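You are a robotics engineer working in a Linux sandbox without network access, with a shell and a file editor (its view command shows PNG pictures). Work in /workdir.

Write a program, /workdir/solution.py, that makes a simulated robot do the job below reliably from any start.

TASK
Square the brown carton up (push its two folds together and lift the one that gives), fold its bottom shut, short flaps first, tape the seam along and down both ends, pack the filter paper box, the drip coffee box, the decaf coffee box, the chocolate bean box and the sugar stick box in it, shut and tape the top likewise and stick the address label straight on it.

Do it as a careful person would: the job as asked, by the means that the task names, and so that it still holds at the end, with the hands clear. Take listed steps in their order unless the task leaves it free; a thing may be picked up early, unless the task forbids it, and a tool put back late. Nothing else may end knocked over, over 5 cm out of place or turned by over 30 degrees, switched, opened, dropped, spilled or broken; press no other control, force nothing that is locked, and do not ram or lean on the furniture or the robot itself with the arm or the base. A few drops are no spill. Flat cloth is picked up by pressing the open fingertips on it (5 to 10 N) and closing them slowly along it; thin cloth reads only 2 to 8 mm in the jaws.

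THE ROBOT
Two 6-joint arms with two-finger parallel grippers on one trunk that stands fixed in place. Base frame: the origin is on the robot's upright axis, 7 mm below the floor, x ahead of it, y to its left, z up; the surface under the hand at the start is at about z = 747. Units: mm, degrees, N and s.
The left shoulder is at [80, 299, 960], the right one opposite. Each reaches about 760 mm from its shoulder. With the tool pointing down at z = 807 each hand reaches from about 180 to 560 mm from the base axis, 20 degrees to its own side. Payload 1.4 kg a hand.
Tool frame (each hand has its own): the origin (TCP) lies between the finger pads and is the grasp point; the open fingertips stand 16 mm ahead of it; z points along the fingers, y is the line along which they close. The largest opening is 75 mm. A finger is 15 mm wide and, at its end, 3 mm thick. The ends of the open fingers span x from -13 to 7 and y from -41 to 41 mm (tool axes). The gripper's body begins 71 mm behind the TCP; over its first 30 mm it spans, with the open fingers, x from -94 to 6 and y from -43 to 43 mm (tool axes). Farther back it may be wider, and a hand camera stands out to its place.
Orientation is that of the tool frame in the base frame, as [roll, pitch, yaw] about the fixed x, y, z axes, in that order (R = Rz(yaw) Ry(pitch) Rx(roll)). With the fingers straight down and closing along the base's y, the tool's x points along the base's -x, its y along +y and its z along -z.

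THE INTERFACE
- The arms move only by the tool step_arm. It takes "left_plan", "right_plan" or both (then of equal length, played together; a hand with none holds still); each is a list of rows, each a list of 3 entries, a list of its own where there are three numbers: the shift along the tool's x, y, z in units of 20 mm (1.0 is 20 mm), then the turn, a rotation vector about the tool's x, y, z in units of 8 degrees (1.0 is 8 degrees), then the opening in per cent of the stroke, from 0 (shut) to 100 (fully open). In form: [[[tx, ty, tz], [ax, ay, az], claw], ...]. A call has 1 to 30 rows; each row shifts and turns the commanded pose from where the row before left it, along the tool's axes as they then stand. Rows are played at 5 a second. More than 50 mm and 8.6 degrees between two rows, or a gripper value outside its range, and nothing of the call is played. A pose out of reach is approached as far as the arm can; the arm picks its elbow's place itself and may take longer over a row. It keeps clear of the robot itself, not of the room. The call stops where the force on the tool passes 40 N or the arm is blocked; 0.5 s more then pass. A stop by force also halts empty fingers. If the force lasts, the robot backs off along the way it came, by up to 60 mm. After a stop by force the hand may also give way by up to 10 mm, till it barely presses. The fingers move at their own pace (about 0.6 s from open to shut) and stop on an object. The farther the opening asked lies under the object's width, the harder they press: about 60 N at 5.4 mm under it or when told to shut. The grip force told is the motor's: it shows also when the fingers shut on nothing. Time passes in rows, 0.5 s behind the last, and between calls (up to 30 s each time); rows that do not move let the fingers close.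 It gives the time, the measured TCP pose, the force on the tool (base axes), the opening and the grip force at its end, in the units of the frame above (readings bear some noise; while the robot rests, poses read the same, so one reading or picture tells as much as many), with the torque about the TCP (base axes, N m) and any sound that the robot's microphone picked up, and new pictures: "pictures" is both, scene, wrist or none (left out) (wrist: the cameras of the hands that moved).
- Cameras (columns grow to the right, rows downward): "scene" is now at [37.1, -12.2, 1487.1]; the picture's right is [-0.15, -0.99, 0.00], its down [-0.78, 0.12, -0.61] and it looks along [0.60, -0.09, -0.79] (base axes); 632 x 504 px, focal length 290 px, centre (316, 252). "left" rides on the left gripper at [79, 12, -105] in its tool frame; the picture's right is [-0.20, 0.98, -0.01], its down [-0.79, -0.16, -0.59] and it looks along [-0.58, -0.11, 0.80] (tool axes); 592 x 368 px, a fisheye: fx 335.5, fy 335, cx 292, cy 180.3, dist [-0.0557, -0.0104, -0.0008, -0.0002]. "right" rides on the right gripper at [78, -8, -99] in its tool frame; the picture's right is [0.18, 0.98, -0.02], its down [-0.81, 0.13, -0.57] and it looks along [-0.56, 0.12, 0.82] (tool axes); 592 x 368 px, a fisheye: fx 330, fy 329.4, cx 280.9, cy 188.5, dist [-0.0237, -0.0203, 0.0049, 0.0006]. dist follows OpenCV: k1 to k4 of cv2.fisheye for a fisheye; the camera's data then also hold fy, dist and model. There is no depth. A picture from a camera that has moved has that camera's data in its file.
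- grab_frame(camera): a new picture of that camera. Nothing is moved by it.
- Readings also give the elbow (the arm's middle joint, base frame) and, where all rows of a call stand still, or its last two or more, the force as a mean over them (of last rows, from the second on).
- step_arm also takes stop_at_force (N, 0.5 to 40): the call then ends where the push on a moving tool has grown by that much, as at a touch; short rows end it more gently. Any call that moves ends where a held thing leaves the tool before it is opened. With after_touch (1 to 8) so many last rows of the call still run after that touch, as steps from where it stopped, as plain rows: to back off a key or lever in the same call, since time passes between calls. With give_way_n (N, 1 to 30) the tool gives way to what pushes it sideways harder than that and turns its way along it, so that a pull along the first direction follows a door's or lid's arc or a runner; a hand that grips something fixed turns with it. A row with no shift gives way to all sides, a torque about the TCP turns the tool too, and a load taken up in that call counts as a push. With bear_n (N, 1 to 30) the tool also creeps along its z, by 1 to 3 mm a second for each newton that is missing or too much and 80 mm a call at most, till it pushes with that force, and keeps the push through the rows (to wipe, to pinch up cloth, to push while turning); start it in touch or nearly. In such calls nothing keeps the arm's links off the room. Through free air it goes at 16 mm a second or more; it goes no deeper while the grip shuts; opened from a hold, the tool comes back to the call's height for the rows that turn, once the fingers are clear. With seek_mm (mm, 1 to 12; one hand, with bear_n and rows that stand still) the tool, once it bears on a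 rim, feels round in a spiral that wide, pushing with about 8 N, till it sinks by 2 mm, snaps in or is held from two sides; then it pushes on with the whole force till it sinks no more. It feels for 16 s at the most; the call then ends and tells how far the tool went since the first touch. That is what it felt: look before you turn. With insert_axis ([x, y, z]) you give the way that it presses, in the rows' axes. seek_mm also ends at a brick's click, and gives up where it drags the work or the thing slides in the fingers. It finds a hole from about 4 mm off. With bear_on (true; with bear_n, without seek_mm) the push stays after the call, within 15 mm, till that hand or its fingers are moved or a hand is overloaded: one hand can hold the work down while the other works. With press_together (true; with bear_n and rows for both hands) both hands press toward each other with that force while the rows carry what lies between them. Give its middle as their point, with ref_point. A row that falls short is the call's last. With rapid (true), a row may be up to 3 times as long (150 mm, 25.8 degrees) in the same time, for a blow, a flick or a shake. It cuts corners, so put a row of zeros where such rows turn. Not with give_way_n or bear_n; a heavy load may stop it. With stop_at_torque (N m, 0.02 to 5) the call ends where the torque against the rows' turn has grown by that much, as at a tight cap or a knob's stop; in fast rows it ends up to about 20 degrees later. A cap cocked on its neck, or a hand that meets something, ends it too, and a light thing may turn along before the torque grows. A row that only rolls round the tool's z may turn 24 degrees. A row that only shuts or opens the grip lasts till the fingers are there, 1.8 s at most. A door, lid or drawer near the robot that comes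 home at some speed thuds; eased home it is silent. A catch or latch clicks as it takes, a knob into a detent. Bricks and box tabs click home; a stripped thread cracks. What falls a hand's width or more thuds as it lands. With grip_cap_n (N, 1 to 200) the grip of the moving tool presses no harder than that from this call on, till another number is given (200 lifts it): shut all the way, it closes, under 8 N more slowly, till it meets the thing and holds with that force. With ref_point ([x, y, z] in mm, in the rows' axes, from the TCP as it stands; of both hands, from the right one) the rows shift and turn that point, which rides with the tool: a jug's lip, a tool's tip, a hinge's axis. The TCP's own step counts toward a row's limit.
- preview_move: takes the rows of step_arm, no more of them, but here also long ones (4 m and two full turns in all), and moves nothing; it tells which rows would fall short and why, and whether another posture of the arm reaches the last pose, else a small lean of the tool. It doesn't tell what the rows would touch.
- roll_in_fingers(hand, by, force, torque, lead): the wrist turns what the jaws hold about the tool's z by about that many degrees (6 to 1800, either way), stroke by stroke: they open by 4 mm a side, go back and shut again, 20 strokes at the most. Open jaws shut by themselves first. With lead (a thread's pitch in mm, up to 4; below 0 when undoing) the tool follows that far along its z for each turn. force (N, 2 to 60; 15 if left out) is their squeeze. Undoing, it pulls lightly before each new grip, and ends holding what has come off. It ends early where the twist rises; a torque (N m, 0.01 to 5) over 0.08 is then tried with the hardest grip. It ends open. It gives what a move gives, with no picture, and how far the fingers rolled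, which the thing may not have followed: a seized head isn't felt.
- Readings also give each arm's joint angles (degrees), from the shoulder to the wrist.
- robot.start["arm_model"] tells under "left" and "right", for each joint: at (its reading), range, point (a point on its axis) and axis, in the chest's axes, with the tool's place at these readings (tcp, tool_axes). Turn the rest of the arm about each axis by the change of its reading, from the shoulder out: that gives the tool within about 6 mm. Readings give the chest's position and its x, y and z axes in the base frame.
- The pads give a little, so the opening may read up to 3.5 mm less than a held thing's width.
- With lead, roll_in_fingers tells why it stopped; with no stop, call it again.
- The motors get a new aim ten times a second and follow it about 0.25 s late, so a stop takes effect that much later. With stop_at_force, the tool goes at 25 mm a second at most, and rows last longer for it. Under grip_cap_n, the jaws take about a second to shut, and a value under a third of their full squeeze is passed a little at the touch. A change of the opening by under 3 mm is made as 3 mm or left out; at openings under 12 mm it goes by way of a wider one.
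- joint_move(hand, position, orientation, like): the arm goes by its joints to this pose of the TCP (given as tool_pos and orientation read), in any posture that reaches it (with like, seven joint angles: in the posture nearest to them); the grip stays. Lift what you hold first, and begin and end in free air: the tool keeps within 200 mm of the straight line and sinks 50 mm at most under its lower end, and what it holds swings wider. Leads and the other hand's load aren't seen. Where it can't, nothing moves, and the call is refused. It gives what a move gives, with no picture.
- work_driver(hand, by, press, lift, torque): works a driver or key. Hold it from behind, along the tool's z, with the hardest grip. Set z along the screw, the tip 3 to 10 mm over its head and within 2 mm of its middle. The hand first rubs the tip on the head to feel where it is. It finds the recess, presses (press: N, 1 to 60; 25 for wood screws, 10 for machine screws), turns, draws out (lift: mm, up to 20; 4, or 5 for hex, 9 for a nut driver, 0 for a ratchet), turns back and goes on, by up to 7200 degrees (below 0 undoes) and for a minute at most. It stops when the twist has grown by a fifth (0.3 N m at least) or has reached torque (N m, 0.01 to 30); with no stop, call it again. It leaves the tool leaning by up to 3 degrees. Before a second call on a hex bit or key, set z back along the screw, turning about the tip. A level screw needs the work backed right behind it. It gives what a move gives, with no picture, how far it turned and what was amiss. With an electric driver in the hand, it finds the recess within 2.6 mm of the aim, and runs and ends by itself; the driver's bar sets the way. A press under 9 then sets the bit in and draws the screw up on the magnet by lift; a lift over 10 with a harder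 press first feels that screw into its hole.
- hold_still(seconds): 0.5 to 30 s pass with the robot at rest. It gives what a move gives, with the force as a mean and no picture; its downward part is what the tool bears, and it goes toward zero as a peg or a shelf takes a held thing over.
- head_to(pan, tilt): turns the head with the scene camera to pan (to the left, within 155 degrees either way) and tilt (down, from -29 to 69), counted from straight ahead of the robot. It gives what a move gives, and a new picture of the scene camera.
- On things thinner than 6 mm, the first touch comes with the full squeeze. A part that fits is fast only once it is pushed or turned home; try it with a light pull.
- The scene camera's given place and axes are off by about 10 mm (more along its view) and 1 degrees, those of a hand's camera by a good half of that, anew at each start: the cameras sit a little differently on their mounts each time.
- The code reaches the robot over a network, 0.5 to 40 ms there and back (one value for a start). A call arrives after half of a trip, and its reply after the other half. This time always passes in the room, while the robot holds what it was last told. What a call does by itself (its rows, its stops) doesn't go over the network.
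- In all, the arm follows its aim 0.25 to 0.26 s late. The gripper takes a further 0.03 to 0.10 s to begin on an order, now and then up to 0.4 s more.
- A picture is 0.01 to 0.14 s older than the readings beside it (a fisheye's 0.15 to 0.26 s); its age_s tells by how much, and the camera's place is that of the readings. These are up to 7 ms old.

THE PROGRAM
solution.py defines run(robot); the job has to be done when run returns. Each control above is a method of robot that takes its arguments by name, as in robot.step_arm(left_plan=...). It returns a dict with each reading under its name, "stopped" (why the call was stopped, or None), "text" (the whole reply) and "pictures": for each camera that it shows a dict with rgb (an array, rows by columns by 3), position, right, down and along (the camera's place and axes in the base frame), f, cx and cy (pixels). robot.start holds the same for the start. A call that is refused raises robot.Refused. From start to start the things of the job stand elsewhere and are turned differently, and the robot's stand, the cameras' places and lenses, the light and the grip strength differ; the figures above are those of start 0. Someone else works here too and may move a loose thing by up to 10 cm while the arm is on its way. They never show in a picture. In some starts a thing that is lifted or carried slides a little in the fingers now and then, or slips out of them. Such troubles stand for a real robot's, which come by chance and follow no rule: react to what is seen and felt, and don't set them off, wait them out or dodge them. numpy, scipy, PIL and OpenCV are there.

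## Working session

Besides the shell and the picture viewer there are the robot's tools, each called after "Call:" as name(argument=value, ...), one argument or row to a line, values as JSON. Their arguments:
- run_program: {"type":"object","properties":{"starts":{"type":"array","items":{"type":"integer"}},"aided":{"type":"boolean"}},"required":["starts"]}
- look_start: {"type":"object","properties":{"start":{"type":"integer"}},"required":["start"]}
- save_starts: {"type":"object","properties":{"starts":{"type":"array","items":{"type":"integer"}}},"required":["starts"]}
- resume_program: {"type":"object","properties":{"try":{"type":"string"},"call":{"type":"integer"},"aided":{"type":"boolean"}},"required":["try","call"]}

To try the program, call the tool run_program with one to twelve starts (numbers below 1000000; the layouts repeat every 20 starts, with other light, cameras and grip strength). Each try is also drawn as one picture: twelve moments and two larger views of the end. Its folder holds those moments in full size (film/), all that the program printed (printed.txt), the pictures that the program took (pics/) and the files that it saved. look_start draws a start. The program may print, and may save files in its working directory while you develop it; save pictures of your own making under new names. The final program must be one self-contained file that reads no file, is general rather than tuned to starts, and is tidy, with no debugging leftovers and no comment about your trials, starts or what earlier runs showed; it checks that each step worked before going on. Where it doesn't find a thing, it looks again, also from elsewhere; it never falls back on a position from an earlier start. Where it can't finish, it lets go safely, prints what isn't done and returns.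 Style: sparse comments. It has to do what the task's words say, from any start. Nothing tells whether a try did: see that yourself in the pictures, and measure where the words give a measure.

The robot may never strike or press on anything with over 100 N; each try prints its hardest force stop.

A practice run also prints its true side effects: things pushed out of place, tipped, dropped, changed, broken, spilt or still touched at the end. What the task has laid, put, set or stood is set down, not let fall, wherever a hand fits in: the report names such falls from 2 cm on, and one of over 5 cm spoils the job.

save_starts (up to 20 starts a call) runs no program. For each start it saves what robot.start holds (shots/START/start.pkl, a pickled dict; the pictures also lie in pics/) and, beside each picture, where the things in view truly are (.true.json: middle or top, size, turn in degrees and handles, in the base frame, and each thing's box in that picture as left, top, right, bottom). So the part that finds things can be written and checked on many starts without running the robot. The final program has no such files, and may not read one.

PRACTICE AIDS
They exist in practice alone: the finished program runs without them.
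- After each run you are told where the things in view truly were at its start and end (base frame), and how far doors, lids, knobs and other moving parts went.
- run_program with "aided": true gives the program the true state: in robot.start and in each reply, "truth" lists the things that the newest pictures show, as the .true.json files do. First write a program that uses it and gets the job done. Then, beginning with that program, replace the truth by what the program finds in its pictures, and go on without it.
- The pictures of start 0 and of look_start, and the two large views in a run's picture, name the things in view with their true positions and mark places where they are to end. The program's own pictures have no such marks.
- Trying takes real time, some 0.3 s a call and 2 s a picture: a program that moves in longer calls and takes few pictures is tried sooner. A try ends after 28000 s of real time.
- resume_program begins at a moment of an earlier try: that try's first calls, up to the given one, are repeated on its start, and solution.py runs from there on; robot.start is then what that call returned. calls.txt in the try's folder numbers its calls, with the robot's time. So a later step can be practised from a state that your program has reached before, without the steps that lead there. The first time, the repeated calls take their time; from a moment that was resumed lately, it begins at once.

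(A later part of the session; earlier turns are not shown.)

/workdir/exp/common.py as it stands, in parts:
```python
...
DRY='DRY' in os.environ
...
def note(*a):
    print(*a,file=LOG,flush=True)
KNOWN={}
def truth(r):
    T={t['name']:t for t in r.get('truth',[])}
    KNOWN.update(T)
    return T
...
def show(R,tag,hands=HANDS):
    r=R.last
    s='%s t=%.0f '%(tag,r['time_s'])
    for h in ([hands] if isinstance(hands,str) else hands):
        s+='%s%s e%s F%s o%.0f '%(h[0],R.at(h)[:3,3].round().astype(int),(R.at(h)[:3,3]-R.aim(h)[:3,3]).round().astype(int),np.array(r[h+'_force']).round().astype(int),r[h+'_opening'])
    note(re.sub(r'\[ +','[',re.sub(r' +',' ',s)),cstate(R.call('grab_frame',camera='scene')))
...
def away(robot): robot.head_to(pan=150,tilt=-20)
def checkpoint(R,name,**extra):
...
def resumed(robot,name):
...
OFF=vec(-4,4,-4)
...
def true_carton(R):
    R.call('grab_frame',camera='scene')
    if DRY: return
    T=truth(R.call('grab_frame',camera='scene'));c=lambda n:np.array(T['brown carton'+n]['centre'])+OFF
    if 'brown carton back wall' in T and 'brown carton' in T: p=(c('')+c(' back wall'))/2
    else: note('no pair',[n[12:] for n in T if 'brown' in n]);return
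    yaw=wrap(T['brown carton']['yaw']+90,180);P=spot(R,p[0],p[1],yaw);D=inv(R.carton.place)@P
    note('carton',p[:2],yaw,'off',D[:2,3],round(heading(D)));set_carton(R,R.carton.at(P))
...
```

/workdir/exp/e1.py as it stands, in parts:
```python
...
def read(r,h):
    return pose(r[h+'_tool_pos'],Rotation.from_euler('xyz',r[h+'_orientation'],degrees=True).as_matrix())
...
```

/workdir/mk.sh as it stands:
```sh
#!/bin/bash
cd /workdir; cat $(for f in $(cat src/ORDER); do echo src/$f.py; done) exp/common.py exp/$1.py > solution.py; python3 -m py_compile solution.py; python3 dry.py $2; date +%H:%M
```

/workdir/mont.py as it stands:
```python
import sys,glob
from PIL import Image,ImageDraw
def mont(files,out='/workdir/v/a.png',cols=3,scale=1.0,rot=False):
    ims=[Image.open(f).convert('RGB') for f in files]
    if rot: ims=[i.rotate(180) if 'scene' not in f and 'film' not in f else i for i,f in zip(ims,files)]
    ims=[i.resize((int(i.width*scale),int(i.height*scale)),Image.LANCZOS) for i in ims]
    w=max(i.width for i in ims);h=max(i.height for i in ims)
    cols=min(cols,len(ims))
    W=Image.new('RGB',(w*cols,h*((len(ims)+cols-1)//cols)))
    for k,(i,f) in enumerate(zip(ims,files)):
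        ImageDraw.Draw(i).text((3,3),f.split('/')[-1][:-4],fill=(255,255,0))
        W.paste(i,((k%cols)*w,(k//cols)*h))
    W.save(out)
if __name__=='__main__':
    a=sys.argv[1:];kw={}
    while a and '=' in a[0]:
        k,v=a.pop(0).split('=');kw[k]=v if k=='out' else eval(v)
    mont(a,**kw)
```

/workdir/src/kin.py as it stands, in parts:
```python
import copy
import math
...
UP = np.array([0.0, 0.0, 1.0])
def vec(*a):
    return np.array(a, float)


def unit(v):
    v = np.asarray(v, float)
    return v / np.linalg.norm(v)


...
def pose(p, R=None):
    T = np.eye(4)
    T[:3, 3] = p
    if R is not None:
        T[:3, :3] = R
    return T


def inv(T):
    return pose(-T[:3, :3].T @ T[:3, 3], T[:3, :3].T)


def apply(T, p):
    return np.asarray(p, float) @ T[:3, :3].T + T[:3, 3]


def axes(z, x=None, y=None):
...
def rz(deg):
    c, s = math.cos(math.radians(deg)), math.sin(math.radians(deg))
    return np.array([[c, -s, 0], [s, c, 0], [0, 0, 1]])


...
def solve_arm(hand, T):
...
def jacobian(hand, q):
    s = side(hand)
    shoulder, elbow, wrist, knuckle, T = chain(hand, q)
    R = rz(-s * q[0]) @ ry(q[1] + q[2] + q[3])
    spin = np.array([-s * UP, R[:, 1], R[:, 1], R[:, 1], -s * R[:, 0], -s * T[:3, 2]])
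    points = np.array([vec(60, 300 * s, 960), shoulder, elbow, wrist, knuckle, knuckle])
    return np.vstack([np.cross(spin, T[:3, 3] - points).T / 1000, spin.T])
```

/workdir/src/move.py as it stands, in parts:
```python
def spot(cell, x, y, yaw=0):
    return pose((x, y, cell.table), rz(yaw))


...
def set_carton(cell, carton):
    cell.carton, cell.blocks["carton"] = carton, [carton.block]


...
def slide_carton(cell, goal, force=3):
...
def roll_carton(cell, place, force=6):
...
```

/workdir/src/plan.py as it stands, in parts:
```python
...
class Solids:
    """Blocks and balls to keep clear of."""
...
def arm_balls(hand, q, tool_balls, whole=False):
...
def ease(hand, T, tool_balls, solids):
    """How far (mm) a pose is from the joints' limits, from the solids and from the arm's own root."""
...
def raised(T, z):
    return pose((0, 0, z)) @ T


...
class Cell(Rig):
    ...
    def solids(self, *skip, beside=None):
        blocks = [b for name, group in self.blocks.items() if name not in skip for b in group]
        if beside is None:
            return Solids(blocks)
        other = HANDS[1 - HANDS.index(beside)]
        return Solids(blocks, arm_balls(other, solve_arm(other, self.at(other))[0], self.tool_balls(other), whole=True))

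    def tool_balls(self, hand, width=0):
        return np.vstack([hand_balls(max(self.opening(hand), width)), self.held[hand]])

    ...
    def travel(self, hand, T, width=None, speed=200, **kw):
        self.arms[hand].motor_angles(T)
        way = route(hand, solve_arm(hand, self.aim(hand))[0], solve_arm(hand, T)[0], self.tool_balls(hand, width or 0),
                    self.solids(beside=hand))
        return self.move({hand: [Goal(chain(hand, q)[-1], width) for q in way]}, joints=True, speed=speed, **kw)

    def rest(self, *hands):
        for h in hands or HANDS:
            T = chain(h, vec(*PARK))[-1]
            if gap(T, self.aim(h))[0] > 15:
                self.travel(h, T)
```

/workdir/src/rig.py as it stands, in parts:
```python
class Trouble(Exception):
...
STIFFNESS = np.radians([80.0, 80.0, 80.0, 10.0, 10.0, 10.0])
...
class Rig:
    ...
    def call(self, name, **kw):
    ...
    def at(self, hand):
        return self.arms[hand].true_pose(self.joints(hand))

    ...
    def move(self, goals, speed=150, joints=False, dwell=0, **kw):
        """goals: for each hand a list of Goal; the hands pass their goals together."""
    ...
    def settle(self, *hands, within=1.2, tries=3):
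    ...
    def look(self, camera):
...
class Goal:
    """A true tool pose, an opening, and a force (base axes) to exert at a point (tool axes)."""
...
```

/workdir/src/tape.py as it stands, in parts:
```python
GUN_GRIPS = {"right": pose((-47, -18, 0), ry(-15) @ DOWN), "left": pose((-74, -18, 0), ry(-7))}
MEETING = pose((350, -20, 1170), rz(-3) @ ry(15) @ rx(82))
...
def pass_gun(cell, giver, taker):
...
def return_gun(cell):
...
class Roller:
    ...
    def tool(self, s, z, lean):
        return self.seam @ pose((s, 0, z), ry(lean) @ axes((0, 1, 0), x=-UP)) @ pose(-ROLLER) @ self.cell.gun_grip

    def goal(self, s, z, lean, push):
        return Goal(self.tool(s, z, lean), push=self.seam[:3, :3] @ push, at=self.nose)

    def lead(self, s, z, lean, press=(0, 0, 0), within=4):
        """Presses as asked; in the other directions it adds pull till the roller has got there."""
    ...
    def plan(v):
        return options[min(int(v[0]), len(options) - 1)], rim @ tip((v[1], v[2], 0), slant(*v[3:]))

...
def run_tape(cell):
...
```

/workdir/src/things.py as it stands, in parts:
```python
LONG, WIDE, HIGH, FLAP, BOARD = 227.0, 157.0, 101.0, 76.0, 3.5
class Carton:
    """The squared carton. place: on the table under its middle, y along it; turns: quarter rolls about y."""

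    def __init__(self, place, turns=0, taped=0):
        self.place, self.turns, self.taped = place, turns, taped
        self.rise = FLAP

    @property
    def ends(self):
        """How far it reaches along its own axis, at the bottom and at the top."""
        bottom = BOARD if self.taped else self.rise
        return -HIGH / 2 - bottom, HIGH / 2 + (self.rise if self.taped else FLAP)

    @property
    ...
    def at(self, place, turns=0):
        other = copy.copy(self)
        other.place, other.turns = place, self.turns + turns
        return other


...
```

```bash
cd /workdir && cat src/tape.py exp/common.py exp/e34.py dry.py
```

```text
GUN_GRIPS = {"right": pose((-47, -18, 0), ry(-15) @ DOWN), "left": pose((-74, -18, 0), ry(-7))}
MEETING = pose((350, -20, 1170), rz(-3) @ ry(15) @ rx(82))


def hold_gun(cell, hand, grip):
    cell.gun_grip = grip
    cell.hold(hand, moved(inv(grip), GUN_BALLS), GUN_WEIGHT, apply(inv(grip), GUN_MIDDLE))


def grip_gun(cell, hand):
    cell.settle(hand)
    cell.grip(hand, 0, grip_cap_n=200)
    if not 17 < cell.opening(hand) < 27:
        cell.grip(hand, 45)
        raise Trouble("the %s hand missed the tape gun's handle" % hand)


def pick_gun(cell):
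    T = find_gun(cell) @ GUN_GRIPS["right"]
    cell.travel("right", raised(T, 60), 45)
    cell.go("right", T, speed=60)
    grip_gun(cell, "right")
    hold_gun(cell, "right", GUN_GRIPS["right"])
    del cell.blocks["gun"]
    cell.go("right", raised(T, 100), speed=60)


def pass_gun(cell, giver, taker):
    cell.travel(taker, MEETING @ GUN_GRIPS[taker] @ pose((0, 0, -75)), 45)
    cell.travel(giver, MEETING @ cell.gun_grip, speed=120)
    cell.settle(giver)
    G = see_held_gun(cell, giver)
    cell.go(taker, G @ GUN_GRIPS[taker] @ pose((0, 0, -45)), speed=100)
    cell.go(taker, G @ GUN_GRIPS[taker], speed=40)
    grip_gun(cell, taker)
    cell.hold(giver)
    hold_gun(cell, taker, GUN_GRIPS[taker])
    cell.move({h: cell.aim(h) for h in HANDS}, dwell=1)
    cell.grip(giver, 45)
    cell.go(giver, pose(-70 * side(giver) * G[:3, 2]) @ cell.aim(giver), speed=60)
    hold_gun(cell, taker, inv(see_held_gun(cell, taker)) @ cell.at(taker))
    cell.rest(giver)


def return_gun(cell):
    T = cell.gun_home @ cell.gun_grip
    cell.travel("right", raised(T, 90), speed=120)
    cell.go("right", raised(T, 12), speed=60)
    cell.settle("right")
    cell.move({"right": [T, Goal(T, push=-5 * UP, at=cell.arms["right"].load[1])]}, speed=30, dwell=2)
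    cell.hold("right")
    cell.go("right", T)
    cell.grip("right", 45)
    cell.blocks["gun"] = gun_blocks(cell.gun_home)
    cell.go("right", raised(T, 70), speed=80)


class Roller:
    """Leads the tape gun's roller over the carton; s runs along the seam from its middle, z up from the lid."""

    def __init__(self, cell):
        self.cell, self.seam = cell, cell.carton.rim @ pose((0, 0, 0), rz(-90))
        self.nose = apply(inv(cell.gun_grip), ROLLER)
        self.drag = np.zeros(3)

    def tool(self, s, z, lean):
        return self.seam @ pose((s, 0, z), ry(lean) @ axes((0, 1, 0), x=-UP)) @ pose(-ROLLER) @ self.cell.gun_grip

    def goal(self, s, z, lean, push):
        return Goal(self.tool(s, z, lean), push=self.seam[:3, :3] @ push, at=self.nose)

    def lead(self, s, z, lean, press=(0, 0, 0), within=4):
        """Presses as asked; in the other directions it adds pull till the roller has got there."""
        free, T = np.equal(press, 0), self.tool(s, z, lean)
        self.drag[~free] = 0
        J = jacobian("left", solve_arm("left", T)[0])
        J = self.seam[:3, :3].T @ (J[:3] + np.cross(J[3:].T, T[:3, :3] @ self.nose / 1000).T)
        give = (1000 * J / np.degrees(STIFFNESS) @ J.T)[np.ix_(free, free)]
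        for _ in range(6):
            self.cell.move({"left": self.goal(s, z, lean, press + self.drag)}, speed=40, dwell=1)
            error = vec(s, 0, z) - apply(inv(self.seam) @ self.cell.at("left"), self.nose)
            note((s, z), -error.round(), self.drag.round(1))
            if np.abs(error[free]).max() < within:
                break
            self.drag[free] += np.clip(0.7 * np.linalg.solve(give, error[free]), -1.2, 1.2)
        if np.abs(error).max() > within + 14:
            raise Trouble("the tape gun's roller has lost its way on the carton")


def steadying_hold(cell, roller):
    """The gun's lean at the last wall, and where the right fingertips can bear on the lid across the left arm."""
    end, balls, options = LONG / 2 + ROLLER_RADIUS, cell.tool_balls("left"), []
    for lean in range(55, 96, 5):
        goals = [roller.goal(end + ds, z, lean, (f, 0, 0)) for ds, z, f in ((5, 14, 0), (0, -14, -4), (3, -48, -4))]
        value = min(ease("left", g.T, balls, cell.solids("carton")) for g in goals)
        if value > 8:
            postures = [q for g in goals for q in (solve_arm("left", g.T)[0], cell.arms["left"].strained(g))]
            swept = np.vstack([arm_balls("left", q, balls[24:], whole=True) for q in postures])
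            options.append((lean, 1.5 * value, Solids([], swept)))
    if not options:
        raise Trouble("the tape gun cannot reach the carton's far end")
    rim, fist = cell.carton.rim, hand_balls(0)
    lid = Solids([Block(raised(rim, -50), (WIDE, LONG, 100))])

    def plan(v):
        return options[min(int(v[0]), len(options) - 1)], rim @ tip((v[1], v[2], 0), slant(*v[3:]))

    def score(v):
        (_, value, swept), T = plan(v)
        q, margin = solve_arm("right", T)
        if margin < 0:
            return margin - 100
        strained = cell.arms["right"].strained(Goal(T, push=-8 * UP))
        return min(value, 4 * margin, 6 * lid.room(moved(T, fist[16:])),
                   swept.room(arm_balls("right", q, fist, whole=True)) - 10,
                   swept.room(arm_balls("right", strained, PALM, whole=True)))

    value, v = search(score, (0, -60, -80, -40, 0, -180), (len(options), 60, 90, 140, 70, 180), 40, 600)
    note('steady', round(value), plan(v)[0][0], v)
    if value < 8:
        raise Trouble("the right hand cannot steady the carton")
    return plan(v)[0][0], plan(v)[1]


def hold_lid(cell, y, z, width, force=0):
    return Goal(cell.carton.rim @ tip((0, y, z), axes(rx(50) @ -UP, x=(0, -1, 0))), width, -force * UP)


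def run_tape(cell):
    roller, end, top = Roller(cell), LONG / 2 + ROLLER_RADIUS, ROLLER_RADIUS
    lean, steady = steadying_hold(cell, roller)
    cell.travel("left", roller.tool(-end - 35, -45, 5), speed=120)
    cell.travel("right", hold_lid(cell, -40, 70, 70).T, 70)
    cell.move({"right": [hold_lid(cell, -40, *a) for a in ((40, 70), (25, 60, 8), (15, 50, 11), (3, 40, 18))]},
              speed=30, dwell=3)
    cell.carton.rise = BOARD
    set_carton(cell, cell.carton)
    cell.heard.clear()
    roller.lead(-end - 5, -45, 5)
    for z in (-45, -28, -10):
        roller.lead(-end, z, 5, (4, 0, 0), 6)
    roller.lead(-end - 2, -5, 10, within=10)
    roller.lead(-end - 1, top + 6, 20)
    roller.lead(-end + 17, top + 6, 25)
    for s in (-end + 17, -85, -60):
        roller.lead(s, top, 28, (0, 0, -6), 8)
    cell.move({"right": [hold_lid(cell, -40, 3, 40), hold_lid(cell, -70, 50, 40)]}, speed=50)
    cell.rest("right")
    for s, share in ((0, 0.3), (55, 0.65), (85, 1), (end - 21, 1)):
        roller.lead(s, top, 28 + share * (lean - 28), (0, 0, -5.5), 10 if s < 90 else 5)
    cell.travel("right", raised(steady, 20), 0, speed=120)
    cell.move({"right": [steady, Goal(steady, push=-8 * UP)]}, speed=30, dwell=2)
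    roller.lead(end - 14, top + 2, lean, within=10)
    roller.lead(end + 5, top + 2, lean)
    roller.lead(end + 5, -10, lean)
    for z in (-10, -30, -48):
        roller.lead(end, z, lean, (-4, 0, 0), 6)
    note(cell.heard); show(cell, 'wall'); cell.look('scene')
    roller.lead(end + 2, -48, lean, within=6)
    cell.move({"right": [steady, raised(steady, 20)]}, speed=50)
    cell.rest("right")
    for tilt in np.arange(lean - 10, 0, -10):
        roller.lead(end + 2, -48, tilt, within=10)
        note(tilt); cell.look('scene')
        if "snap" in cell.heard:
            break
    cell.go("left", roller.tool(end + 50, -20, tilt), speed=50)

import os, sys, json, pickle, re, traceback
np.set_printoptions(precision=1,suppress=True,linewidth=200)
START=int(re.search(r'start(\d+)',os.getcwd()).group(1)) if 'start' in os.getcwd() else -1
DRY='DRY' in os.environ
LOG=open('log.txt','w')
def note(*a):
    print(*a,file=LOG,flush=True)
KNOWN={}
def truth(r):
    T={t['name']:t for t in r.get('truth',[])}
    KNOWN.update(T)
    return T
def cstate(r):
    T=truth(r);s=''
    if 'brown carton' in T: c=T['brown carton'];s+='C%s y%g t%g '%(np.array(c['centre']).astype(int),c['yaw'],c['tilt'])
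    for n,t in sorted(T.items()):
        if 'now' in t and abs(t['now'])>2.5 and 'carton' in n and not n.endswith('t wall'): s+=''.join(w[0] for w in n.split()[2:])+'=%.0f '%t['now']
    return s
def show(R,tag,hands=HANDS):
    r=R.last
    s='%s t=%.0f '%(tag,r['time_s'])
    for h in ([hands] if isinstance(hands,str) else hands):
        s+='%s%s e%s F%s o%.0f '%(h[0],R.at(h)[:3,3].round().astype(int),(R.at(h)[:3,3]-R.aim(h)[:3,3]).round().astype(int),np.array(r[h+'_force']).round().astype(int),r[h+'_opening'])
    note(re.sub(r'\[ +','[',re.sub(r' +',' ',s)),cstate(R.call('grab_frame',camera='scene')))
_call=Rig.call
NCALL=[0]
def call(self,name,**kw):
    r=_call(self,name,**kw);NCALL[0]+=1;truth(r)
    extra=[l for l in r['text'].split('\n') if l and not re.match(r'(time_s|left_|right_|chest|head pan|left joints|right joints|stops so|stopped)',l) and 'mean' not in l and 'picture' not in l.lower()]
    if (extra or r['stopped']) and name!='grab_frame': note('  !call',NCALL[0],(r['stopped'] or '')[:90],*[e.replace('approached as far as the arm can','')[:130] for e in extra])
    return r
Rig.call=call
def away(robot): robot.head_to(pan=150,tilt=-20)
def checkpoint(R,name,**extra):
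    os.makedirs('/workdir/ck',exist_ok=True)
    import __main__
    d={k:v for k,v in R.__dict__.items() if k not in('robot','last')}
    def flat(o):
        if isinstance(o,dict): return {k:flat(v) for k,v in o.items()}
        if isinstance(o,list): return [flat(v) for v in o]
        if type(o).__name__ in globals() and hasattr(o,'__dict__'): return ('@',type(o).__name__,flat(o.__dict__))
        return o
    pickle.dump(dict(cell=flat(d),known=KNOWN,n=NCALL[0],start=START,extra=extra),open('/workdir/ck/%s%s.pkl'%(name,'_dry'*DRY),'wb'))
    note('CK',name,os.path.basename(os.getcwd()),'call',NCALL[0])
def resumed(robot,name):
    global START
    d=pickle.load(open('/workdir/ck/%s.pkl'%name,'rb'))
    def back(o):
        if isinstance(o,dict): return {k:back(v) for k,v in o.items()}
        if isinstance(o,list): return [back(v) for v in o]
        if isinstance(o,tuple) and len(o)==3 and isinstance(o[0],str) and o[0]=='@':
            c=globals()[o[1]];x=c.__new__(c);x.__dict__.update(back(o[2]));return x
        return o
    R=Cell.__new__(Cell);R.robot=robot;R.last=robot.start;R.heard=[]
    KNOWN.update(d['known']);NCALL[0]=d['n'];START=d['start']
    if 'cell' in d: R.__dict__.update(back(d['cell']))
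    else:
        R.head=d['head'];R.arms={h:back(('@','Arm',d['arms'][h])) for h in HANDS};R.held={h:NOTHING for h in HANDS};R.blocks={'trunk':TRUNK};true_world(R)
    if DRY:
        for h in HANDS: robot.put(h,R.arms[h].sent[:3,3],Rotation.from_matrix(R.arms[h].sent[:3,:3]));robot.r[h+'_opening']=R.arms[h].width
        R.last=dict(robot.r)
    return R,d['extra']
OFF=vec(-4,4,-4)
def tpose(n):
    t=KNOWN[n];return pose(np.array(t['centre'])+OFF,rz(t['yaw']))
def true_world(R):
    R.table=min(t['foot_top_z'][0] for n,t in KNOWN.items() if 'foot_top_z' in t and 'box' in n)+OFF[2]
    R.blocks['table']=[Block(pose((600,0,R.table-50)),(1400,3000,100))]
    for n,t in KNOWN.items():
        if n.endswith('box'): R.blocks[n]=[Block(tpose(n),t['size'])]
    R.gun_home=tpose('red tape gun');R.blocks['gun']=gun_blocks(R.gun_home)
    R.blocks['feeder']=[Block(tpose('address label')@pose((0,20,-37)),(120,145,75))]
if 'find_gun' not in globals():
    def find_gun(R): R.look('scene');return tpose('red tape gun') if not DRY else R.gun_home
if 'see_held_gun' not in globals():
    def see_held_gun(R,h): R.look('scene');return R.at(h)@inv(R.gun_grip)
def true_carton(R):
    R.call('grab_frame',camera='scene')
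    if DRY: return
    T=truth(R.call('grab_frame',camera='scene'));c=lambda n:np.array(T['brown carton'+n]['centre'])+OFF
    if 'brown carton back wall' in T and 'brown carton' in T: p=(c('')+c(' back wall'))/2
    else: note('no pair',[n[12:] for n in T if 'brown' in n]);return
    yaw=wrap(T['brown carton']['yaw']+90,180);P=spot(R,p[0],p[1],yaw);D=inv(R.carton.place)@P
    note('carton',p[:2],yaw,'off',D[:2,3],round(heading(D)));set_carton(R,R.carton.at(P))
if DRY:
    Rig.at=lambda s,h:s.aim(h)
    Rig.joints=lambda s,h:s.arms[h].q
    Rig.opening=lambda s,h:s.arms[h].width or 22*getattr(s,'dry_gun',1)
def run(robot):
    R,x=resumed(robot,'fl3');R.call('head_to',pan=0,tilt=56)
    c=Carton(spot(R,430,5,-1),1);c.rise=52;set_carton(R,c)
    del R.blocks['drip coffee box']
    slide_carton(R,spot(R,450,135,-1));true_carton(R)
    R.rest('left');pick_gun(R);pass_gun(R,'right','left')
    checkpoint(R,'h1')
    run_tape(R)
    checkpoint(R,'h2')
    pass_gun(R,'left','right');return_gun(R);R.rest();true_carton(R)
    checkpoint(R,'h3')
    away(robot)
import sys,os,pickle,json,runpy,traceback,numpy as np
from scipy.spatial.transform import Rotation as Ro
n=int(sys.argv[1]) if len(sys.argv)>1 else 0
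os.makedirs(f'/tmp/dry_start{n}',exist_ok=True);os.chdir(f'/tmp/dry_start{n}');os.environ['DRY']='1'
class Dry:
    class Refused(Exception): pass
    def __init__(s):
        s.start=pickle.load(open(f'/workdir/shots/{n%20}/start.pkl','rb'));s.start['stopped']=None
        s.r=dict(s.start,text='');s.dry=True
    def put(s,h,p,R): s.r[h+'_tool_pos']=p;s.r[h+'_orientation']=R.as_euler('xyz',degrees=True)
    def step_arm(s,**kw):
        for h in ('left','right'):
            if h+'_plan' in kw:
                p=np.array(s.r[h+'_tool_pos'],float);R=Ro.from_euler('xyz',s.r[h+'_orientation'],degrees=True)
                for t,a,w in kw[h+'_plan']:
                    p=p+R.apply(np.array(t)*20);R=R*Ro.from_rotvec(np.array(a)*8,degrees=True)
                s.put(h,p,R);s.r[h+'_opening']=w*0.75;k=len(kw[h+'_plan'])
        s.r['time_s']+=0.5+k/5
        return dict(s.r)
    def __getattr__(s,name): return lambda **kw: dict(s.r)
try: runpy.run_path('/workdir/solution.py')['run'](Dry());print('dry ok')
except Exception: print(''.join(traceback.format_exc().splitlines(True)[-9:])[-1200:])
os.system('grep -v "t=" log.txt | tail -8 | cut -c1-200; tail -1 log.txt | cut -c1-60')
```

```bash
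cd /workdir && tail -45 runs/052*/log.txt | cut -c1-200; ls runs/052*/pics | tail -20; tail -20 runs/052*/calls.txt
```

```text
(-85, 12.0) [-9. -0.  2.] [ 0.8 -0.6  0. ]
(-85, 12.0) [-4. -0.  2.] [ 1.5 -1.   0. ]
  !call 130  heard: rip
(-60, 12.0) [1. 0. 2.] [ 1.5 -1.   0. ]
  !call 133  heard: rip, rip
(0, 12.0) [3. 1. 1.] [ 1.5 -1.   0. ]
  !call 134  heard: rip, rip
(55, 12.0) [ 1. -3. -1.] [ 1.5 -1.   0. ]
  !call 135  heard: rip
(85, 12.0) [ 1. -4. -3.] [ 1.5 -1.   0. ]
  !call 136  heard: rip
(104.5, 12.0) [ 2. -3. -2.] [ 1.5 -1.   0. ]
(111.5, 14.0) [ 2. -2.  2.] [ 1.5 -1.   0. ]
(130.5, 14.0) [ 3. -2.  3.] [ 1.5 -1.   0. ]
(130.5, -10) [ 4. -3.  6.] [ 1.5 -1.   0. ]
(130.5, -10) [ 3. -2.  2.] [ 0.5 -0.4 -0.5]
(125.5, -10) [-6. -8. -6.] [ 0.  -0.4 -0.5]
(125.5, -10) [-6. -5. -4.] [ 0.   0.4 -0.1]
(125.5, -30) [-6. -3.  4.] [ 0.   0.4 -0.1]
(125.5, -48) [-5. -2.  4.] [ 0.   0.4 -0.1]
['rip', 'rip', 'rip', 'rip', 'rip', 'rip', 'rip', 'rip', 'rip', 'rip', 'rip', 'rip']
wall t=330 l[466 -203 904] e[1 5 2] F[0 -2 -5] o22 r[394 99 934] e[0 2 -1] F[-1 -2 8] o0  C[387 132 873] y-88 t90 bbf=90 bw=93 fbf=90 lbf=93 rbf=93 
(127.5, -48) [-1.  2.  2.] [ 0.   0.4 -0.1]
(127.5, -48) [-1.  5. -5.] [ 0.   0.4 -0.1]
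80
(127.5, -48) [-0.  6. -5.] [ 0.   0.4 -0.1]
70
(127.5, -48) [ 1.  4. -5.] [ 0.   0.4 -0.1]
60
(127.5, -48) [ 1.  5. -4.] [ 0.   0.4 -0.1]
50
(127.5, -48) [ 2.  5. -4.] [ 0.   0.4 -0.1]
40
(127.5, -48) [ 2.  5. -3.] [ 0.   0.4 -0.1]
30
(127.5, -48) [8. 6. 2.] [ 0.   0.4 -0.1]
20
(127.5, -48) [14.  8. 10.] [ 0.   0.4 -0.1]
(127.5, -48) [14.  7. 10.] [-0.5 -0.6 -0.3]
(127.5, -48) [13.  7.  9.] [-0.9 -1.5 -0.6]
(127.5, -48) [-1.  2.  3.] [-1.3 -2.2 -0.8]
10
  !call 172  heard: snap
CK h2 052_start0 call 172
  !call 173  right hand out of reach, : row 28 (row 28: the arm would meet the other arm; short by 16.0 mm and 7.0 degrees)
191_scene.json
191_scene.png
192_scene.json
192_scene.png
197_scene.json
197_scene.png
199_scene.json
199_scene.png
201_scene.json
201_scene.png
203_scene.json
203_scene.png
205_scene.json
205_scene.png
207_scene.json
207_scene.png
209_scene.json
209_scene.png
214_scene.json
214_scene.png
155 342.0 s step_arm
156 342.0 s grab_frame
157 343.8 s step_arm
158 343.8 s grab_frame
159 345.5 s step_arm
160 345.5 s grab_frame
161 347.3 s step_arm
162 347.3 s grab_frame
163 349.0 s step_arm
164 349.0 s grab_frame
165 350.7 s step_arm
166 350.8 s grab_frame
167 352.5 s step_arm
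168 353.4 s step_arm
169 354.3 s step_arm
170 355.2 s step_arm
171 355.3 s grab_frame
172 357.0 s step_arm
173 363.2 s step_arm
174 363.9 s joint_move
```

```bash
cd /workdir && cat > exp/e35.py <<'E'
def cam_pose(R,h,target,frm):
    best=None
    z=unit(np.array(target)-frm)
    for spin in range(0,360,10):
        C=pose(frm,axes(z,x=np.cross(z,UP))@rz(spin));T=C@inv(R.arms[h].mount)
        e=ease(h,T,R.tool_balls(h),R.solids(beside=h))
        if best is None or e>best[0]: best=(e,T)
    note('ease',best[0]);return best[1]
def run(robot):
    R,x=resumed(robot,'h2')
    R.rest('left')
    rim=R.carton.rim
    tg=apply(rim,(0,-LONG/2,-30))
    R.travel('right',cam_pose(R,'right',tg,apply(rim,(-60,-LONG/2-200,130))),70)
    r=R.call('grab_frame',camera='right')
    for t in r.get('truth',[]):
        if 'tape' in t['name']: note(t)
    R.look('scene')
    away(robot)
E
./mk.sh e35
```

```text
  File "/workdir/solution.py", line 770, in rest
    self.travel(h, T)
    ~~~~~~~~~~~^^^^^^
  File "/workdir/solution.py", line 762, in travel
    way = route(hand, solve_arm(hand, self.aim(hand))[0], solve_arm(hand, T)[0], self.tool_balls(hand, width or 0),
                self.solids(beside=hand))
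  File "/workdir/solution.py", line 717, in route
    raise Trouble("the %s arm finds no free way" % hand)
<run_path>.Trouble: the left arm finds no free way

03:08
```

```bash
cd /workdir && grep -n "PARK" src/calib.py | head -3; sed -i "s/    R.rest('left')/    R.travel('left',pose((0,150,0))@MEETING@R.gun_grip)/" exp/e35.py && ./mk.sh e35
```

```text
6:PARK = (-35, 8, 100, 68, 90, 0)
180:        rig.go(h, chain(h, vec(*PARK))[-1], STROKE, joints=True, speed=200)
189:        rig.go(h, chain(h, vec(*PARK))[-1], joints=True, speed=200)
  File "/workdir/solution.py", line 1219, in run
    R.travel('left',pose((0,150,0))@MEETING@R.gun_grip)
    ~~~~~~~~^^^^^^^^^^^^^^^^^^^^^^^^^^^^^^^^^^^^^^^^^^^
  File "/workdir/solution.py", line 761, in travel
    self.arms[hand].motor_angles(T)
    ~~~~~~~~~~~~~~~~~~~~~~~~~~~~^^^
  File "/workdir/solution.py", line 233, in motor_angles
    raise Trouble("the %s hand cannot reach %s" % (self.hand, T[:3, 3].round()))
<run_path>.Trouble: the left hand cannot reach [ 274.  131. 1172.]

03:08
```

```bash
cd /workdir && sed -i "s/pose((0,150,0))@MEETING/MEETING/" exp/e35.py && ./mk.sh e35
```

```text
ease 39.08067738424258
ease 39.08067738424258
dry ok
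03:08
```

Call:
resume_program(
  try="052_start0",
  call=172,
  aided=true,
)

```text
start 0: the program ran to its end; ended at 371 s after 5 calls; force stops 0; side effects: mo gun is still touched; picture: runs/053_start0/film.png
truly, at the start (base frame, mm): brown carton middle [436.0, 54.0, 748.0], turned -94.0 degrees; filter paper box middle [618.0, 102.0, 761.0], turned 123.0 degrees; brown carton inside top [392.0, 57.0, 825.0], turned -94.0 degrees; drip coffee box middle [556.0, 224.0, 767.0], turned -10.0 degrees; decaf coffee box middle [620.0, 367.0, 767.0], turned 90.0 degrees; chocolate bean box middle [439.0, 298.0, 764.0], turned 178.0 degrees; sugar stick box middle [324.0, 360.0, 762.0], turned 8.0 degrees; address label middle [374.0, -428.0, 822.0], turned -94.0 degrees; brown carton back bottom flap middle [338.0, -90.0, 758.0], turned to 0.0 degrees (shut 90.0, open 0.0); brown carton front bottom flap middle [348.0, 60.0, 748.0], turned to 0.0 degrees (shut 90.0, open 0.0); brown carton back wall middle [427.0, -95.0, 758.0], turned to 178.0 degrees (shut 90.0, open 0.0); brown carton left bottom flap middle [354.0, 95.0, 755.0], turned to 0.0 degrees (shut 90.0, open 0.0); brown carton left wall middle [439.0, 89.0, 755.0], turned to 2.0 degrees (shut 90.0, open 0.0); brown carton back top flap middle [516.0, -101.0, 758.0], turned to 0.0 degrees (shut 90.0, open 0.0); brown carton front top flap middle [525.0, 49.0, 748.0], turned to 0.0 degrees (shut 90.0, open 0.0); brown carton left top flap middle [523.0, 84.0, 755.0], turned to 0.0 degrees (shut 90.0, open 0.0)
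truly, at the end (base frame, mm): brown carton middle [384.0, 158.0, 873.0], turned -89.0 degrees; filter paper box middle [623.0, 99.0, 761.0], turned 122.0 degrees; brown carton inside top [461.0, 160.0, 918.0], turned -89.0 degrees; drip coffee box middle [565.0, 271.0, 767.0], turned -45.0 degrees; decaf coffee box middle [620.0, 367.0, 767.0], turned 90.0 degrees; chocolate bean box middle [439.0, 298.0, 764.0], turned 178.0 degrees; sugar stick box middle [324.0, 360.0, 762.0], turned 8.0 degrees; red tape gun middle [353.0, -17.0, 1175.0], turned -3.0 degrees; brown carton right wall middle [464.0, 45.0, 873.0], turned to 87.4 degrees (shut 90.0, open 0.0); brown carton right bottom flap middle [464.0, 83.0, 918.0], turned to 92.7 degrees (shut 90.0, open 0.0); brown carton right top flap middle [464.0, 45.0, 788.0], turned to 0.4 degrees (shut 90.0, open 0.0); brown carton front bottom flap middle [422.0, 159.0, 924.0], turned to 90.4 degrees (shut 90.0, open 0.0); brown carton back bottom flap middle [500.0, 154.0, 924.0], turned to 90.3 degrees (shut 90.0, open 0.0); brown carton back wall middle [538.0, 155.0, 873.0], turned to 92.6 degrees (shut 90.0, open 0.0); brown carton front top flap middle [384.0, 158.0, 784.0], turned to 0.0 degrees (shut 90.0, open 0.0); brown carton left bottom flap middle [458.0, 230.0, 918.0], turned to 93.1 degrees (shut 90.0, open 0.0)
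truly, parts that move: brown carton back bottom flap turns from 90 (shut) to 0 (open) degrees: 0 at the start, 0 to 90.4 on the way, 90.3 at the end; brown carton front bottom flap turns from 90 (shut) to 0 (open) degrees: 0 at the start, 0 to 90.4 on the way, 90.4 at the end; brown carton back wall turns from 90 (shut) to 0 (open) degrees: 178 at the start, 92.6 to 178 on the way, 92.6 at the end; brown carton left bottom flap turns from 90 (shut) to 0 (open) degrees: 0 at the start, 0 to 94.2 on the way, 93.1 at the end; brown carton left wall turns from 90 (shut) to 0 (open) degrees: 2 at the start, 2 to 87.4 on the way, 87.4 at the end; brown carton back top flap turns from 90 (shut) to 0 (open) degrees: 0 at the start, -0.3 to 0 on the way, -0.3 at the end; brown carton front top flap turns from 90 (shut) to 0 (open) degrees: 0 at the start, 0 to 2 on the way, 0 at the end; brown carton left top flap turns from 90 (shut) to 0 (open) degrees: 0 at the start, 0 to 1.1 on the way, 1.1 at the end
```

```bash
cd /workdir && ./L 1 600; ls runs/053*/pics; python3 mont.py scale=1.6 runs/053*/pics/*right.png
```

```text
runs/053_start0
ease 44.72847786626501
{'name': 'red tape gun', 'centre': [353.0, -17.0, 1175.0], 'size': [307.0, 125.0, 58.0], 'yaw': -3.0, 'tilt': 82, 'foot_top_z': [1077.0, 1273.0], 'handles': [[258.0, -15.0, 1179.0]]}
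223_right.json
223_right.png
224_scene.json
224_scene.png
225_scene.json
225_scene.png
```

View /workdir/v/a.png

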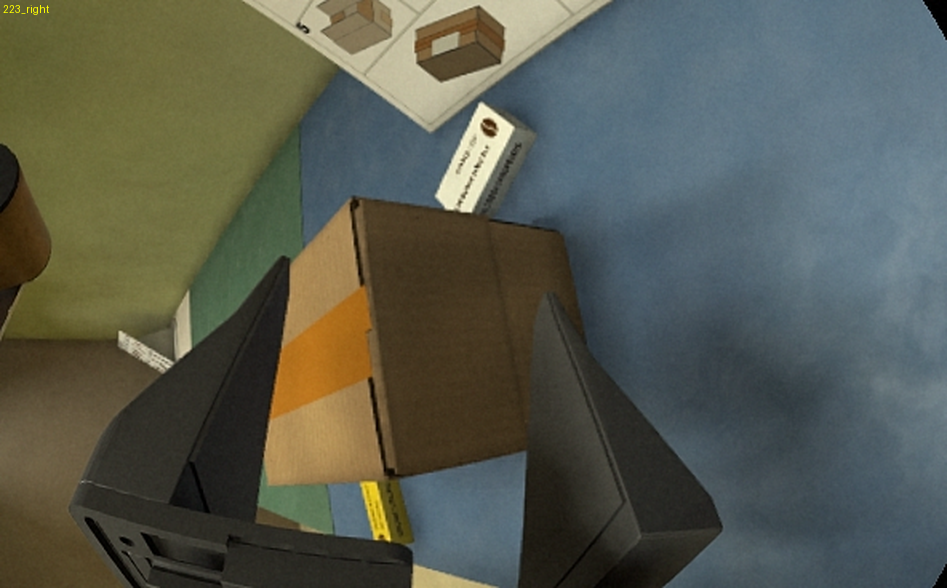

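```bash
cd /workdir && head -32 runs/052*/log.txt | cut -c1-160; grep -n -B3 -A8 "125" runs/051*/log.txt | tail -30 | cut -c1-200
```

```text
carton [459.  131.5] 1.0 off [11.9 -3.7] 2
CK h1 052_start0 call 113
steady 36 90 [  7.6 -56.6 -32.9   2.8  31.2 -33.6]
(-130.5, -45) [-1.  1. -3.] [0. 0. 0.]
  !call 120  heard: rip
(-125.5, -45) [-3.  1. -2.] [0. 0. 0.]
  !call 121  heard: rip
(-125.5, -28) [-3.  1.  0.] [0. 0. 0.]
  !call 122  heard: rip
(-125.5, -10) [-3.  2.  0.] [0. 0. 0.]
(-127.5, -5) [-4.  1. -1.] [0. 0. 0.]
(-126.5, 18.0) [ 1.  2. -1.] [0. 0. 0.]
(-108.5, 18.0) [ 1. -0. -2.] [0. 0. 0.]
  !call 126  heard: rip
(-108.5, 12.0) [1. 1. 2.] [0. 0. 0.]
  !call 127  heard: rip
(-85, 12.0) [-11.  -0.   2.] [0. 0. 0.]
(-85, 12.0) [-9. -0.  2.] [ 0.8 -0.6  0. ]
(-85, 12.0) [-4. -0.  2.] [ 1.5 -1.   0. ]
  !call 130  heard: rip
(-60, 12.0) [1. 0. 2.] [ 1.5 -1.   0. ]
  !call 133  heard: rip, rip
(0, 12.0) [3. 1. 1.] [ 1.5 -1.   0. ]
  !call 134  heard: rip, rip
(55, 12.0) [ 1. -3. -1.] [ 1.5 -1.   0. ]
  !call 135  heard: rip
(85, 12.0) [ 1. -4. -3.] [ 1.5 -1.   0. ]
  !call 136  heard: rip
(104.5, 12.0) [ 2. -3. -2.] [ 1.5 -1.   0. ]
(111.5, 14.0) [ 2. -2.  2.] [ 1.5 -1.   0. ]
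(130.5, 14.0) [ 3. -2.  3.] [ 1.5 -1.   0. ]
(130.5, -10) [ 4. -3.  6.] [ 1.5 -1.   0. ]
13-hold t=269 r[430 77 925] e[-5 -4 -9] F[0 1 21] o40  C[361 130 873] y-88 t90 bbf=90 bw=93 fbf=90 lbf=94 rbf=93 rw=87 
14-CK h2 051_start0 call 111
15-(-130, -45) [-132.    1.  -47.] [0. 0. 0.] [-1. -1. -4.]
16:(-125, -45) [-127.    1.  -47.] [0. 0. 0.] [-5. -0. -4.]
17-  !call 114  heard: rip
18:(-125, -25) [-127.    1.  -25.] [0. 0. 0.] [-5.  1. -6.]
19-  !call 115  heard: rip
20:(-125, -10) [-127.    1.  -10.] [0. 0. 0.] [-5.  1. -5.]
21-(-127, -5) [-131.    0.   -8.] [0. 0. 0.] [ 1. -1. -4.]
22:(-126, 18) [-125.    2.   15.] [0. 0. 0.] [-1. -1. -7.]
23-(-108, 18) [-109.    3.   19.] [0. 0. 0.] [-1.  0. -4.]
24-C[361 130 873] y-88 t90 bbf=90 bw=93 fbf=90 lbf=94 rbf=93 rw=87 
25-  !call 120  heard: rip
26-(-108, 12) [-109.    4.   17.] [0. 0. 0.] [ 0. -1.  4.]
27-(-85, 12) [-97.   0.  16.] [0. 0. 0.] [-2. -1.  3.]
28-  !call 122  heard: rip
29-(-85, 12) [-94.   1.  16.] [ 1. -1.  0.] [-1.  0.  3.]
30-  !call 123  heard: rip
--
47-(130, -10) [134.  -1.  -8.] [ 1.  -0.4  0. ] [ 1.  1. -3.]
48-(130, -10) [132.  -1. -12.] [ 0.2  0.1 -0.3] [ 0.  0. -4.]
49-  !call 139  heard: rip
50:(125, -10) [123.  -4. -14.] [ 0.   0.1 -0.3] [ 8.  1. -4.]
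51-  !call 140  left hand out of reach, : row 1 (row 1: the arm would meet the other arm; short by 12.0 mm and 1.0 degrees)
```

```bash
cd /workdir && python3 - <<'E'
import re
s=open('src/tape.py').read()
s=s.replace('''    cell.travel(taker, MEETING @ GUN_GRIPS[taker] @ pose((0, 0, -75)), 45)
    cell.travel(giver, MEETING @ cell.gun_grip, speed=120)
    cell.settle(giver)
''','''    cell.travel(giver, MEETING @ cell.gun_grip, speed=120)
    cell.settle(giver)
    cell.travel(taker, MEETING @ GUN_GRIPS[taker] @ pose((0, 0, -75)), 45)
''')
a=s.index('    def lead(self');b=s.index('def steadying_hold')
s=s[:a]+'''    def lead(self, s, z, lean, press=(0, 0, 0), within=4):
        """Presses as asked, wherever the board proves to be; the other ways it adds pull till the roller is there."""
        free, T = np.equal(press, 0), self.tool(s, z, lean)
        self.drag[~free] = 0
        J = jacobian("left", solve_arm("left", T)[0])
        J = self.seam[:3, :3].T @ (J[:3] + np.cross(J[3:].T, T[:3, :3] @ self.nose / 1000).T)
        give = (1000 * J / np.degrees(STIFFNESS) @ J.T)[np.ix_(free, free)]
        for _ in range(6):
            aim = vec(s, 0, z) + self.found
            self.cell.move({"left": self.goal(aim[0], aim[2], lean, press + self.drag)}, speed=40, dwell=1)
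            error = aim - apply(inv(self.seam) @ self.cell.at("left"), self.nose)
            note((s, z), -error.round(), self.drag.round(1), self.found.round(), np.round(self.cell.last["left_force"]))
            self.found[~free] -= error[~free]
            if np.abs(self.found).max() > 22:
                break
            if np.abs(error[free]).max() >= within:
                self.drag[free] += np.clip(0.7 * np.linalg.solve(give, error[free]), -1.2, 1.2)
            elif np.abs(error[~free]).sum() < 3:
                return
        if np.abs(error).max() > within + 14 or np.abs(self.found).max() > 22:
            raise Trouble("the tape gun's roller has lost its way on the carton")

    def wall(self, s, heights, lean):
        """Rolls along an end wall, harder each time till the tape is heard to run."""
        for force in (4.5, 6.5, 8.5):
            before = self.cell.heard.count("rip")
            for z in heights:
                self.lead(s, z, lean, (-math.copysign(force, s), 0, 0), 6)
            if self.cell.heard.count("rip") > before:
                return
        raise Trouble("the tape does not take on the carton's end")


'''+s[b:]
s=s.replace("        self.drag = np.zeros(3)\n","        self.drag, self.found = np.zeros(3), np.zeros(3)\n")
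s=s.replace('Goal(T, push=-8 * UP))','Goal(T, push=-STEADY * UP))').replace('Goal(steady, push=-8 * UP)','Goal(steady, push=-STEADY * UP)')
s=s.replace('MEETING = pose','STEADY = 14.0\nMEETING = pose')
s=s.replace('''    for z in (-45, -28, -10):
        roller.lead(-end, z, 5, (4, 0, 0), 6)
''','''    roller.wall(-end, (-48, -30, -12), 5)
''').replace("roller.lead(-end - 5, -45, 5)","roller.lead(-end - 5, -48, 5)").replace("-end - 35, -45","-end - 35, -48")
a=s.index('    for z in (-10, -30, -48)')
s=s[:a]+'''    roller.wall(end, (-12, -30, -48), lean)
    note(len(cell.heard)); show(cell, 'wall')
    roller.lead(end + 6, -45, lean, within=8)
    cell.move({"right": [steady, raised(steady, 20)]}, speed=50)
    cell.rest("right")
    cell.move({"left": [roller.tool(end + 30, -40, 45), roller.tool(end + 60, -35, 10), roller.tool(end + 110, 0, 10)]},
              speed=60)
'''
open('src/tape.py','w').write(s)
s=open('src/plan.py').read()
s=s.replace('''        return Solids(blocks, arm_balls(other, solve_arm(other, self.at(other))[0], self.tool_balls(other), whole=True))''','''        balls = arm_balls(other, solve_arm(other, self.at(other))[0], self.tool_balls(other), whole=True)
        return Solids(blocks, balls + (0, 0, 0, 12))''')
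open('src/plan.py','w').write(s)
E
cat > exp/e36.py <<'E'
def run(robot):
    R,x=resumed(robot,'h1')
    run_tape(R)
    checkpoint(R,'h2')
    pass_gun(R,'left','right');return_gun(R);R.rest();true_carton(R)
    R.carton.taped=1;set_carton(R,R.carton)
    note(KNOWN['red tape gun'],R.gun_home[:3,3]-OFF)
    checkpoint(R,'h3')
    slide_carton(R,spot(R,400,30,0));true_carton(R)
    checkpoint(R,'h4')
    roll_carton(R,spot(R,440,30,0));true_carton(R);show(R,'r2')
    checkpoint(R,'h5')
    roll_carton(R,spot(R,440,30,0));true_carton(R);show(R,'r3')
    checkpoint(R,'h6')
    away(robot)
E
./mk.sh e36; grep -v "^(" /tmp/dry_start0/log.txt | cut -c1-200
```

```text
(-125.5, -30) [-0.  0.  0.] [0. 0. 0.] [-0.  0.  0.] [-0.  0.  0.]
(-125.5, -12) [-0.  0.  0.] [0. 0. 0.] [-0.  0.  0.] [-0.  0.  0.]
(-125.5, -48) [-0.  0.  0.] [0. 0. 0.] [-0.  0.  0.] [-0.  0.  0.]
(-125.5, -30) [-0.  0.  0.] [0. 0. 0.] [-0.  0.  0.] [-0.  0.  0.]
(-125.5, -12) [-0.  0.  0.] [0. 0. 0.] [-0.  0.  0.] [-0.  0.  0.]
(-125.5, -48) [-0.  0.  0.] [0. 0. 0.] [-0.  0.  0.] [-0.  0.  0.]
(-125.5, -30) [-0.  0.  0.] [0. 0. 0.] [-0.  0.  0.] [-0.  0.  0.]
(-125.5, -12) [-0.  0.  0.] [0. 0. 0.] [-0.  0.  0.] [-0.  0.  0.]
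(-125.5, -12) [-0.  0.  0.] [0. 0. 0.] [-0.  0.  0.] [-0.  0
  File "/workdir/solution.py", line 1222, in run
    run_tape(R)
    ~~~~~~~~^^^
  File "/workdir/solution.py", line 1109, in run_tape
    roller.wall(-end, (-48, -30, -12), 5)
    ~~~~~~~~~~~^^^^^^^^^^^^^^^^^^^^^^^^^^
  File "/workdir/solution.py", line 1056, in wall
    raise Trouble("the tape does not take on the carton's end")
<run_path>.Trouble: the tape does not take on the carton's end

03:13
steady 28 95 [  8.8 -43.8 -41.4  -0.7  39.6 -27.2]
```

```bash
cd /workdir && python3 - <<'E'
s=open('exp/common.py').read()
s=s.replace("NCALL[0]+=1;truth(r)\n","NCALL[0]+=1;truth(r)\n    if DRY: self.heard+=['rip','snap']\n")
open('exp/common.py','w').write(s)
s=open('dry.py').read()
s=s.replace('''grep -v "t=" log.txt | tail -8''','''grep -v -e "t=" -e "^(" log.txt | tail -12''')
open('dry.py','w').write(s)
E
time ./mk.sh e36
```

```text
steady 28 95 [  8.8 -43.8 -41.4  -0.7  39.6 -27.2]
50
CK h2 dry_start0 call 148
{'name': 'red tape gun', 'centre': [351.0, -21.0, 1169.0], 'size': [307.0, 125.0, 58.0], 'yaw': -3.0, 'tilt': 83, 'foot_top_z': [1067.0, 1272.0], 'handles': [[256.0, -19.0, 1177.0]]} [ 468. -283.  776
CK h3 dry_start0 call 167
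CK h3 dry_start0 call 167
  File "/workdir/solution.py", line 854, in slide_path
    tight = min(10, solids.room(moved(start, balls)), solids.room(moved(goal, balls)))
                    ~~~~~~~~~~~^^^^^^^^^^^^^^^^^^^^^
  File "/workdir/solution.py", line 621, in room
    return self.gaps(balls).min()
           ~~~~~~~~~^^^^^^^
  File "/workdir/solution.py", line 614, in gaps
    d = (np.abs(balls[:, :3] @ self.axes - self.middle) - self.half).reshape(len(balls), -1, 3)
ValueError: cannot reshape array of size 0 into shape (0,newaxis,3)

03:14
real	0m1.416s
user	0m1.557s
sys	0m0.061s
```

```bash
cd /workdir && python3 - <<'E'
s=open('src/things.py').read()
s=s.replace('''    def __init__(self, place, turns=0, taped=0):
        self.place, self.turns, self.taped = place, turns, taped
        self.rise = FLAP
''','''    def __init__(self, place, turns=0):
        self.place, self.turns, self.rise = place, turns, FLAP
''').replace('''        bottom = BOARD if self.taped else self.rise
        return -HIGH / 2 - bottom, HIGH / 2 + (self.rise if self.taped else FLAP)
''','''        bottom, top = (BOARD, self.rise) if self.turns > 1 else (self.rise, FLAP)
        return -HIGH / 2 - bottom, HIGH / 2 + top
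''').replace('''        other = copy.copy(self)
        other.place, other.turns = place, self.turns + turns
        return other
''','''        other = Carton(place, self.turns + turns)
        other.rise = FLAP if turns else self.rise
        return other
''').replace("turns: quarter rolls about y.","turns: quarter rolls about y;\n    rise: how high the flaps stand that are next to be taped.")
open('src/things.py','w').write(s)
E
sed -i '/taped=1/d' exp/e36.py; sed -i 's/^import copy$//' src/kin.py; sed -i '1{/^$/d}' src/kin.py; grep -n "copy\.copy" src/*.py; time ./mk.sh e36
```

```text
src/calib.py:13:    eye = copy.copy(views[0])
src/calib.py:158:                eye = copy.copy(own[h][0])
steady 28 95 [  8.8 -43.8 -41.4  -0.7  39.6 -27.2]
50
CK h2 dry_start0 call 148
{'name': 'red tape gun', 'centre': [351.0, -21.0, 1169.0], 'size': [307.0, 125.0, 58.0], 'yaw': -3.0, 'tilt': 83, 'foot_top_z': [1067.0, 1272.0], 'handles': [[256.0, -19.0, 1177.0]]} [ 468. -283.  776
CK h3 dry_start0 call 167
CK h4 dry_start0 call 173
hug left -1 [235.2 -17.5]
hug left -1 [235.2 -17.5]
  File "/workdir/dry.py", line 21, in <module>
    try: runpy.run_path('/workdir/solution.py')['run'](Dry());print('dry ok')
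         ~~~~~~~~~~~~~~~~~~~~~~~~~~~~~~~~~~~~~~~~~~~~~^^^^^^^
  File "/workdir/solution.py", line 1229, in run
    roll_carton(R,spot(R,440,30,0));true_carton(R);show(R,'r2')
    ~~~~~~~~~~~^^^^^^^^^^^^^^^^^^^^
  File "/workdir/solution.py", line 939, in roll_carton
    raise Trouble("the %s hand cannot roll the carton here" % h)
<run_path>.Trouble: the left hand cannot roll the carton here

03:14
real	0m3.350s
user	0m3.458s
sys	0m0.086s
```

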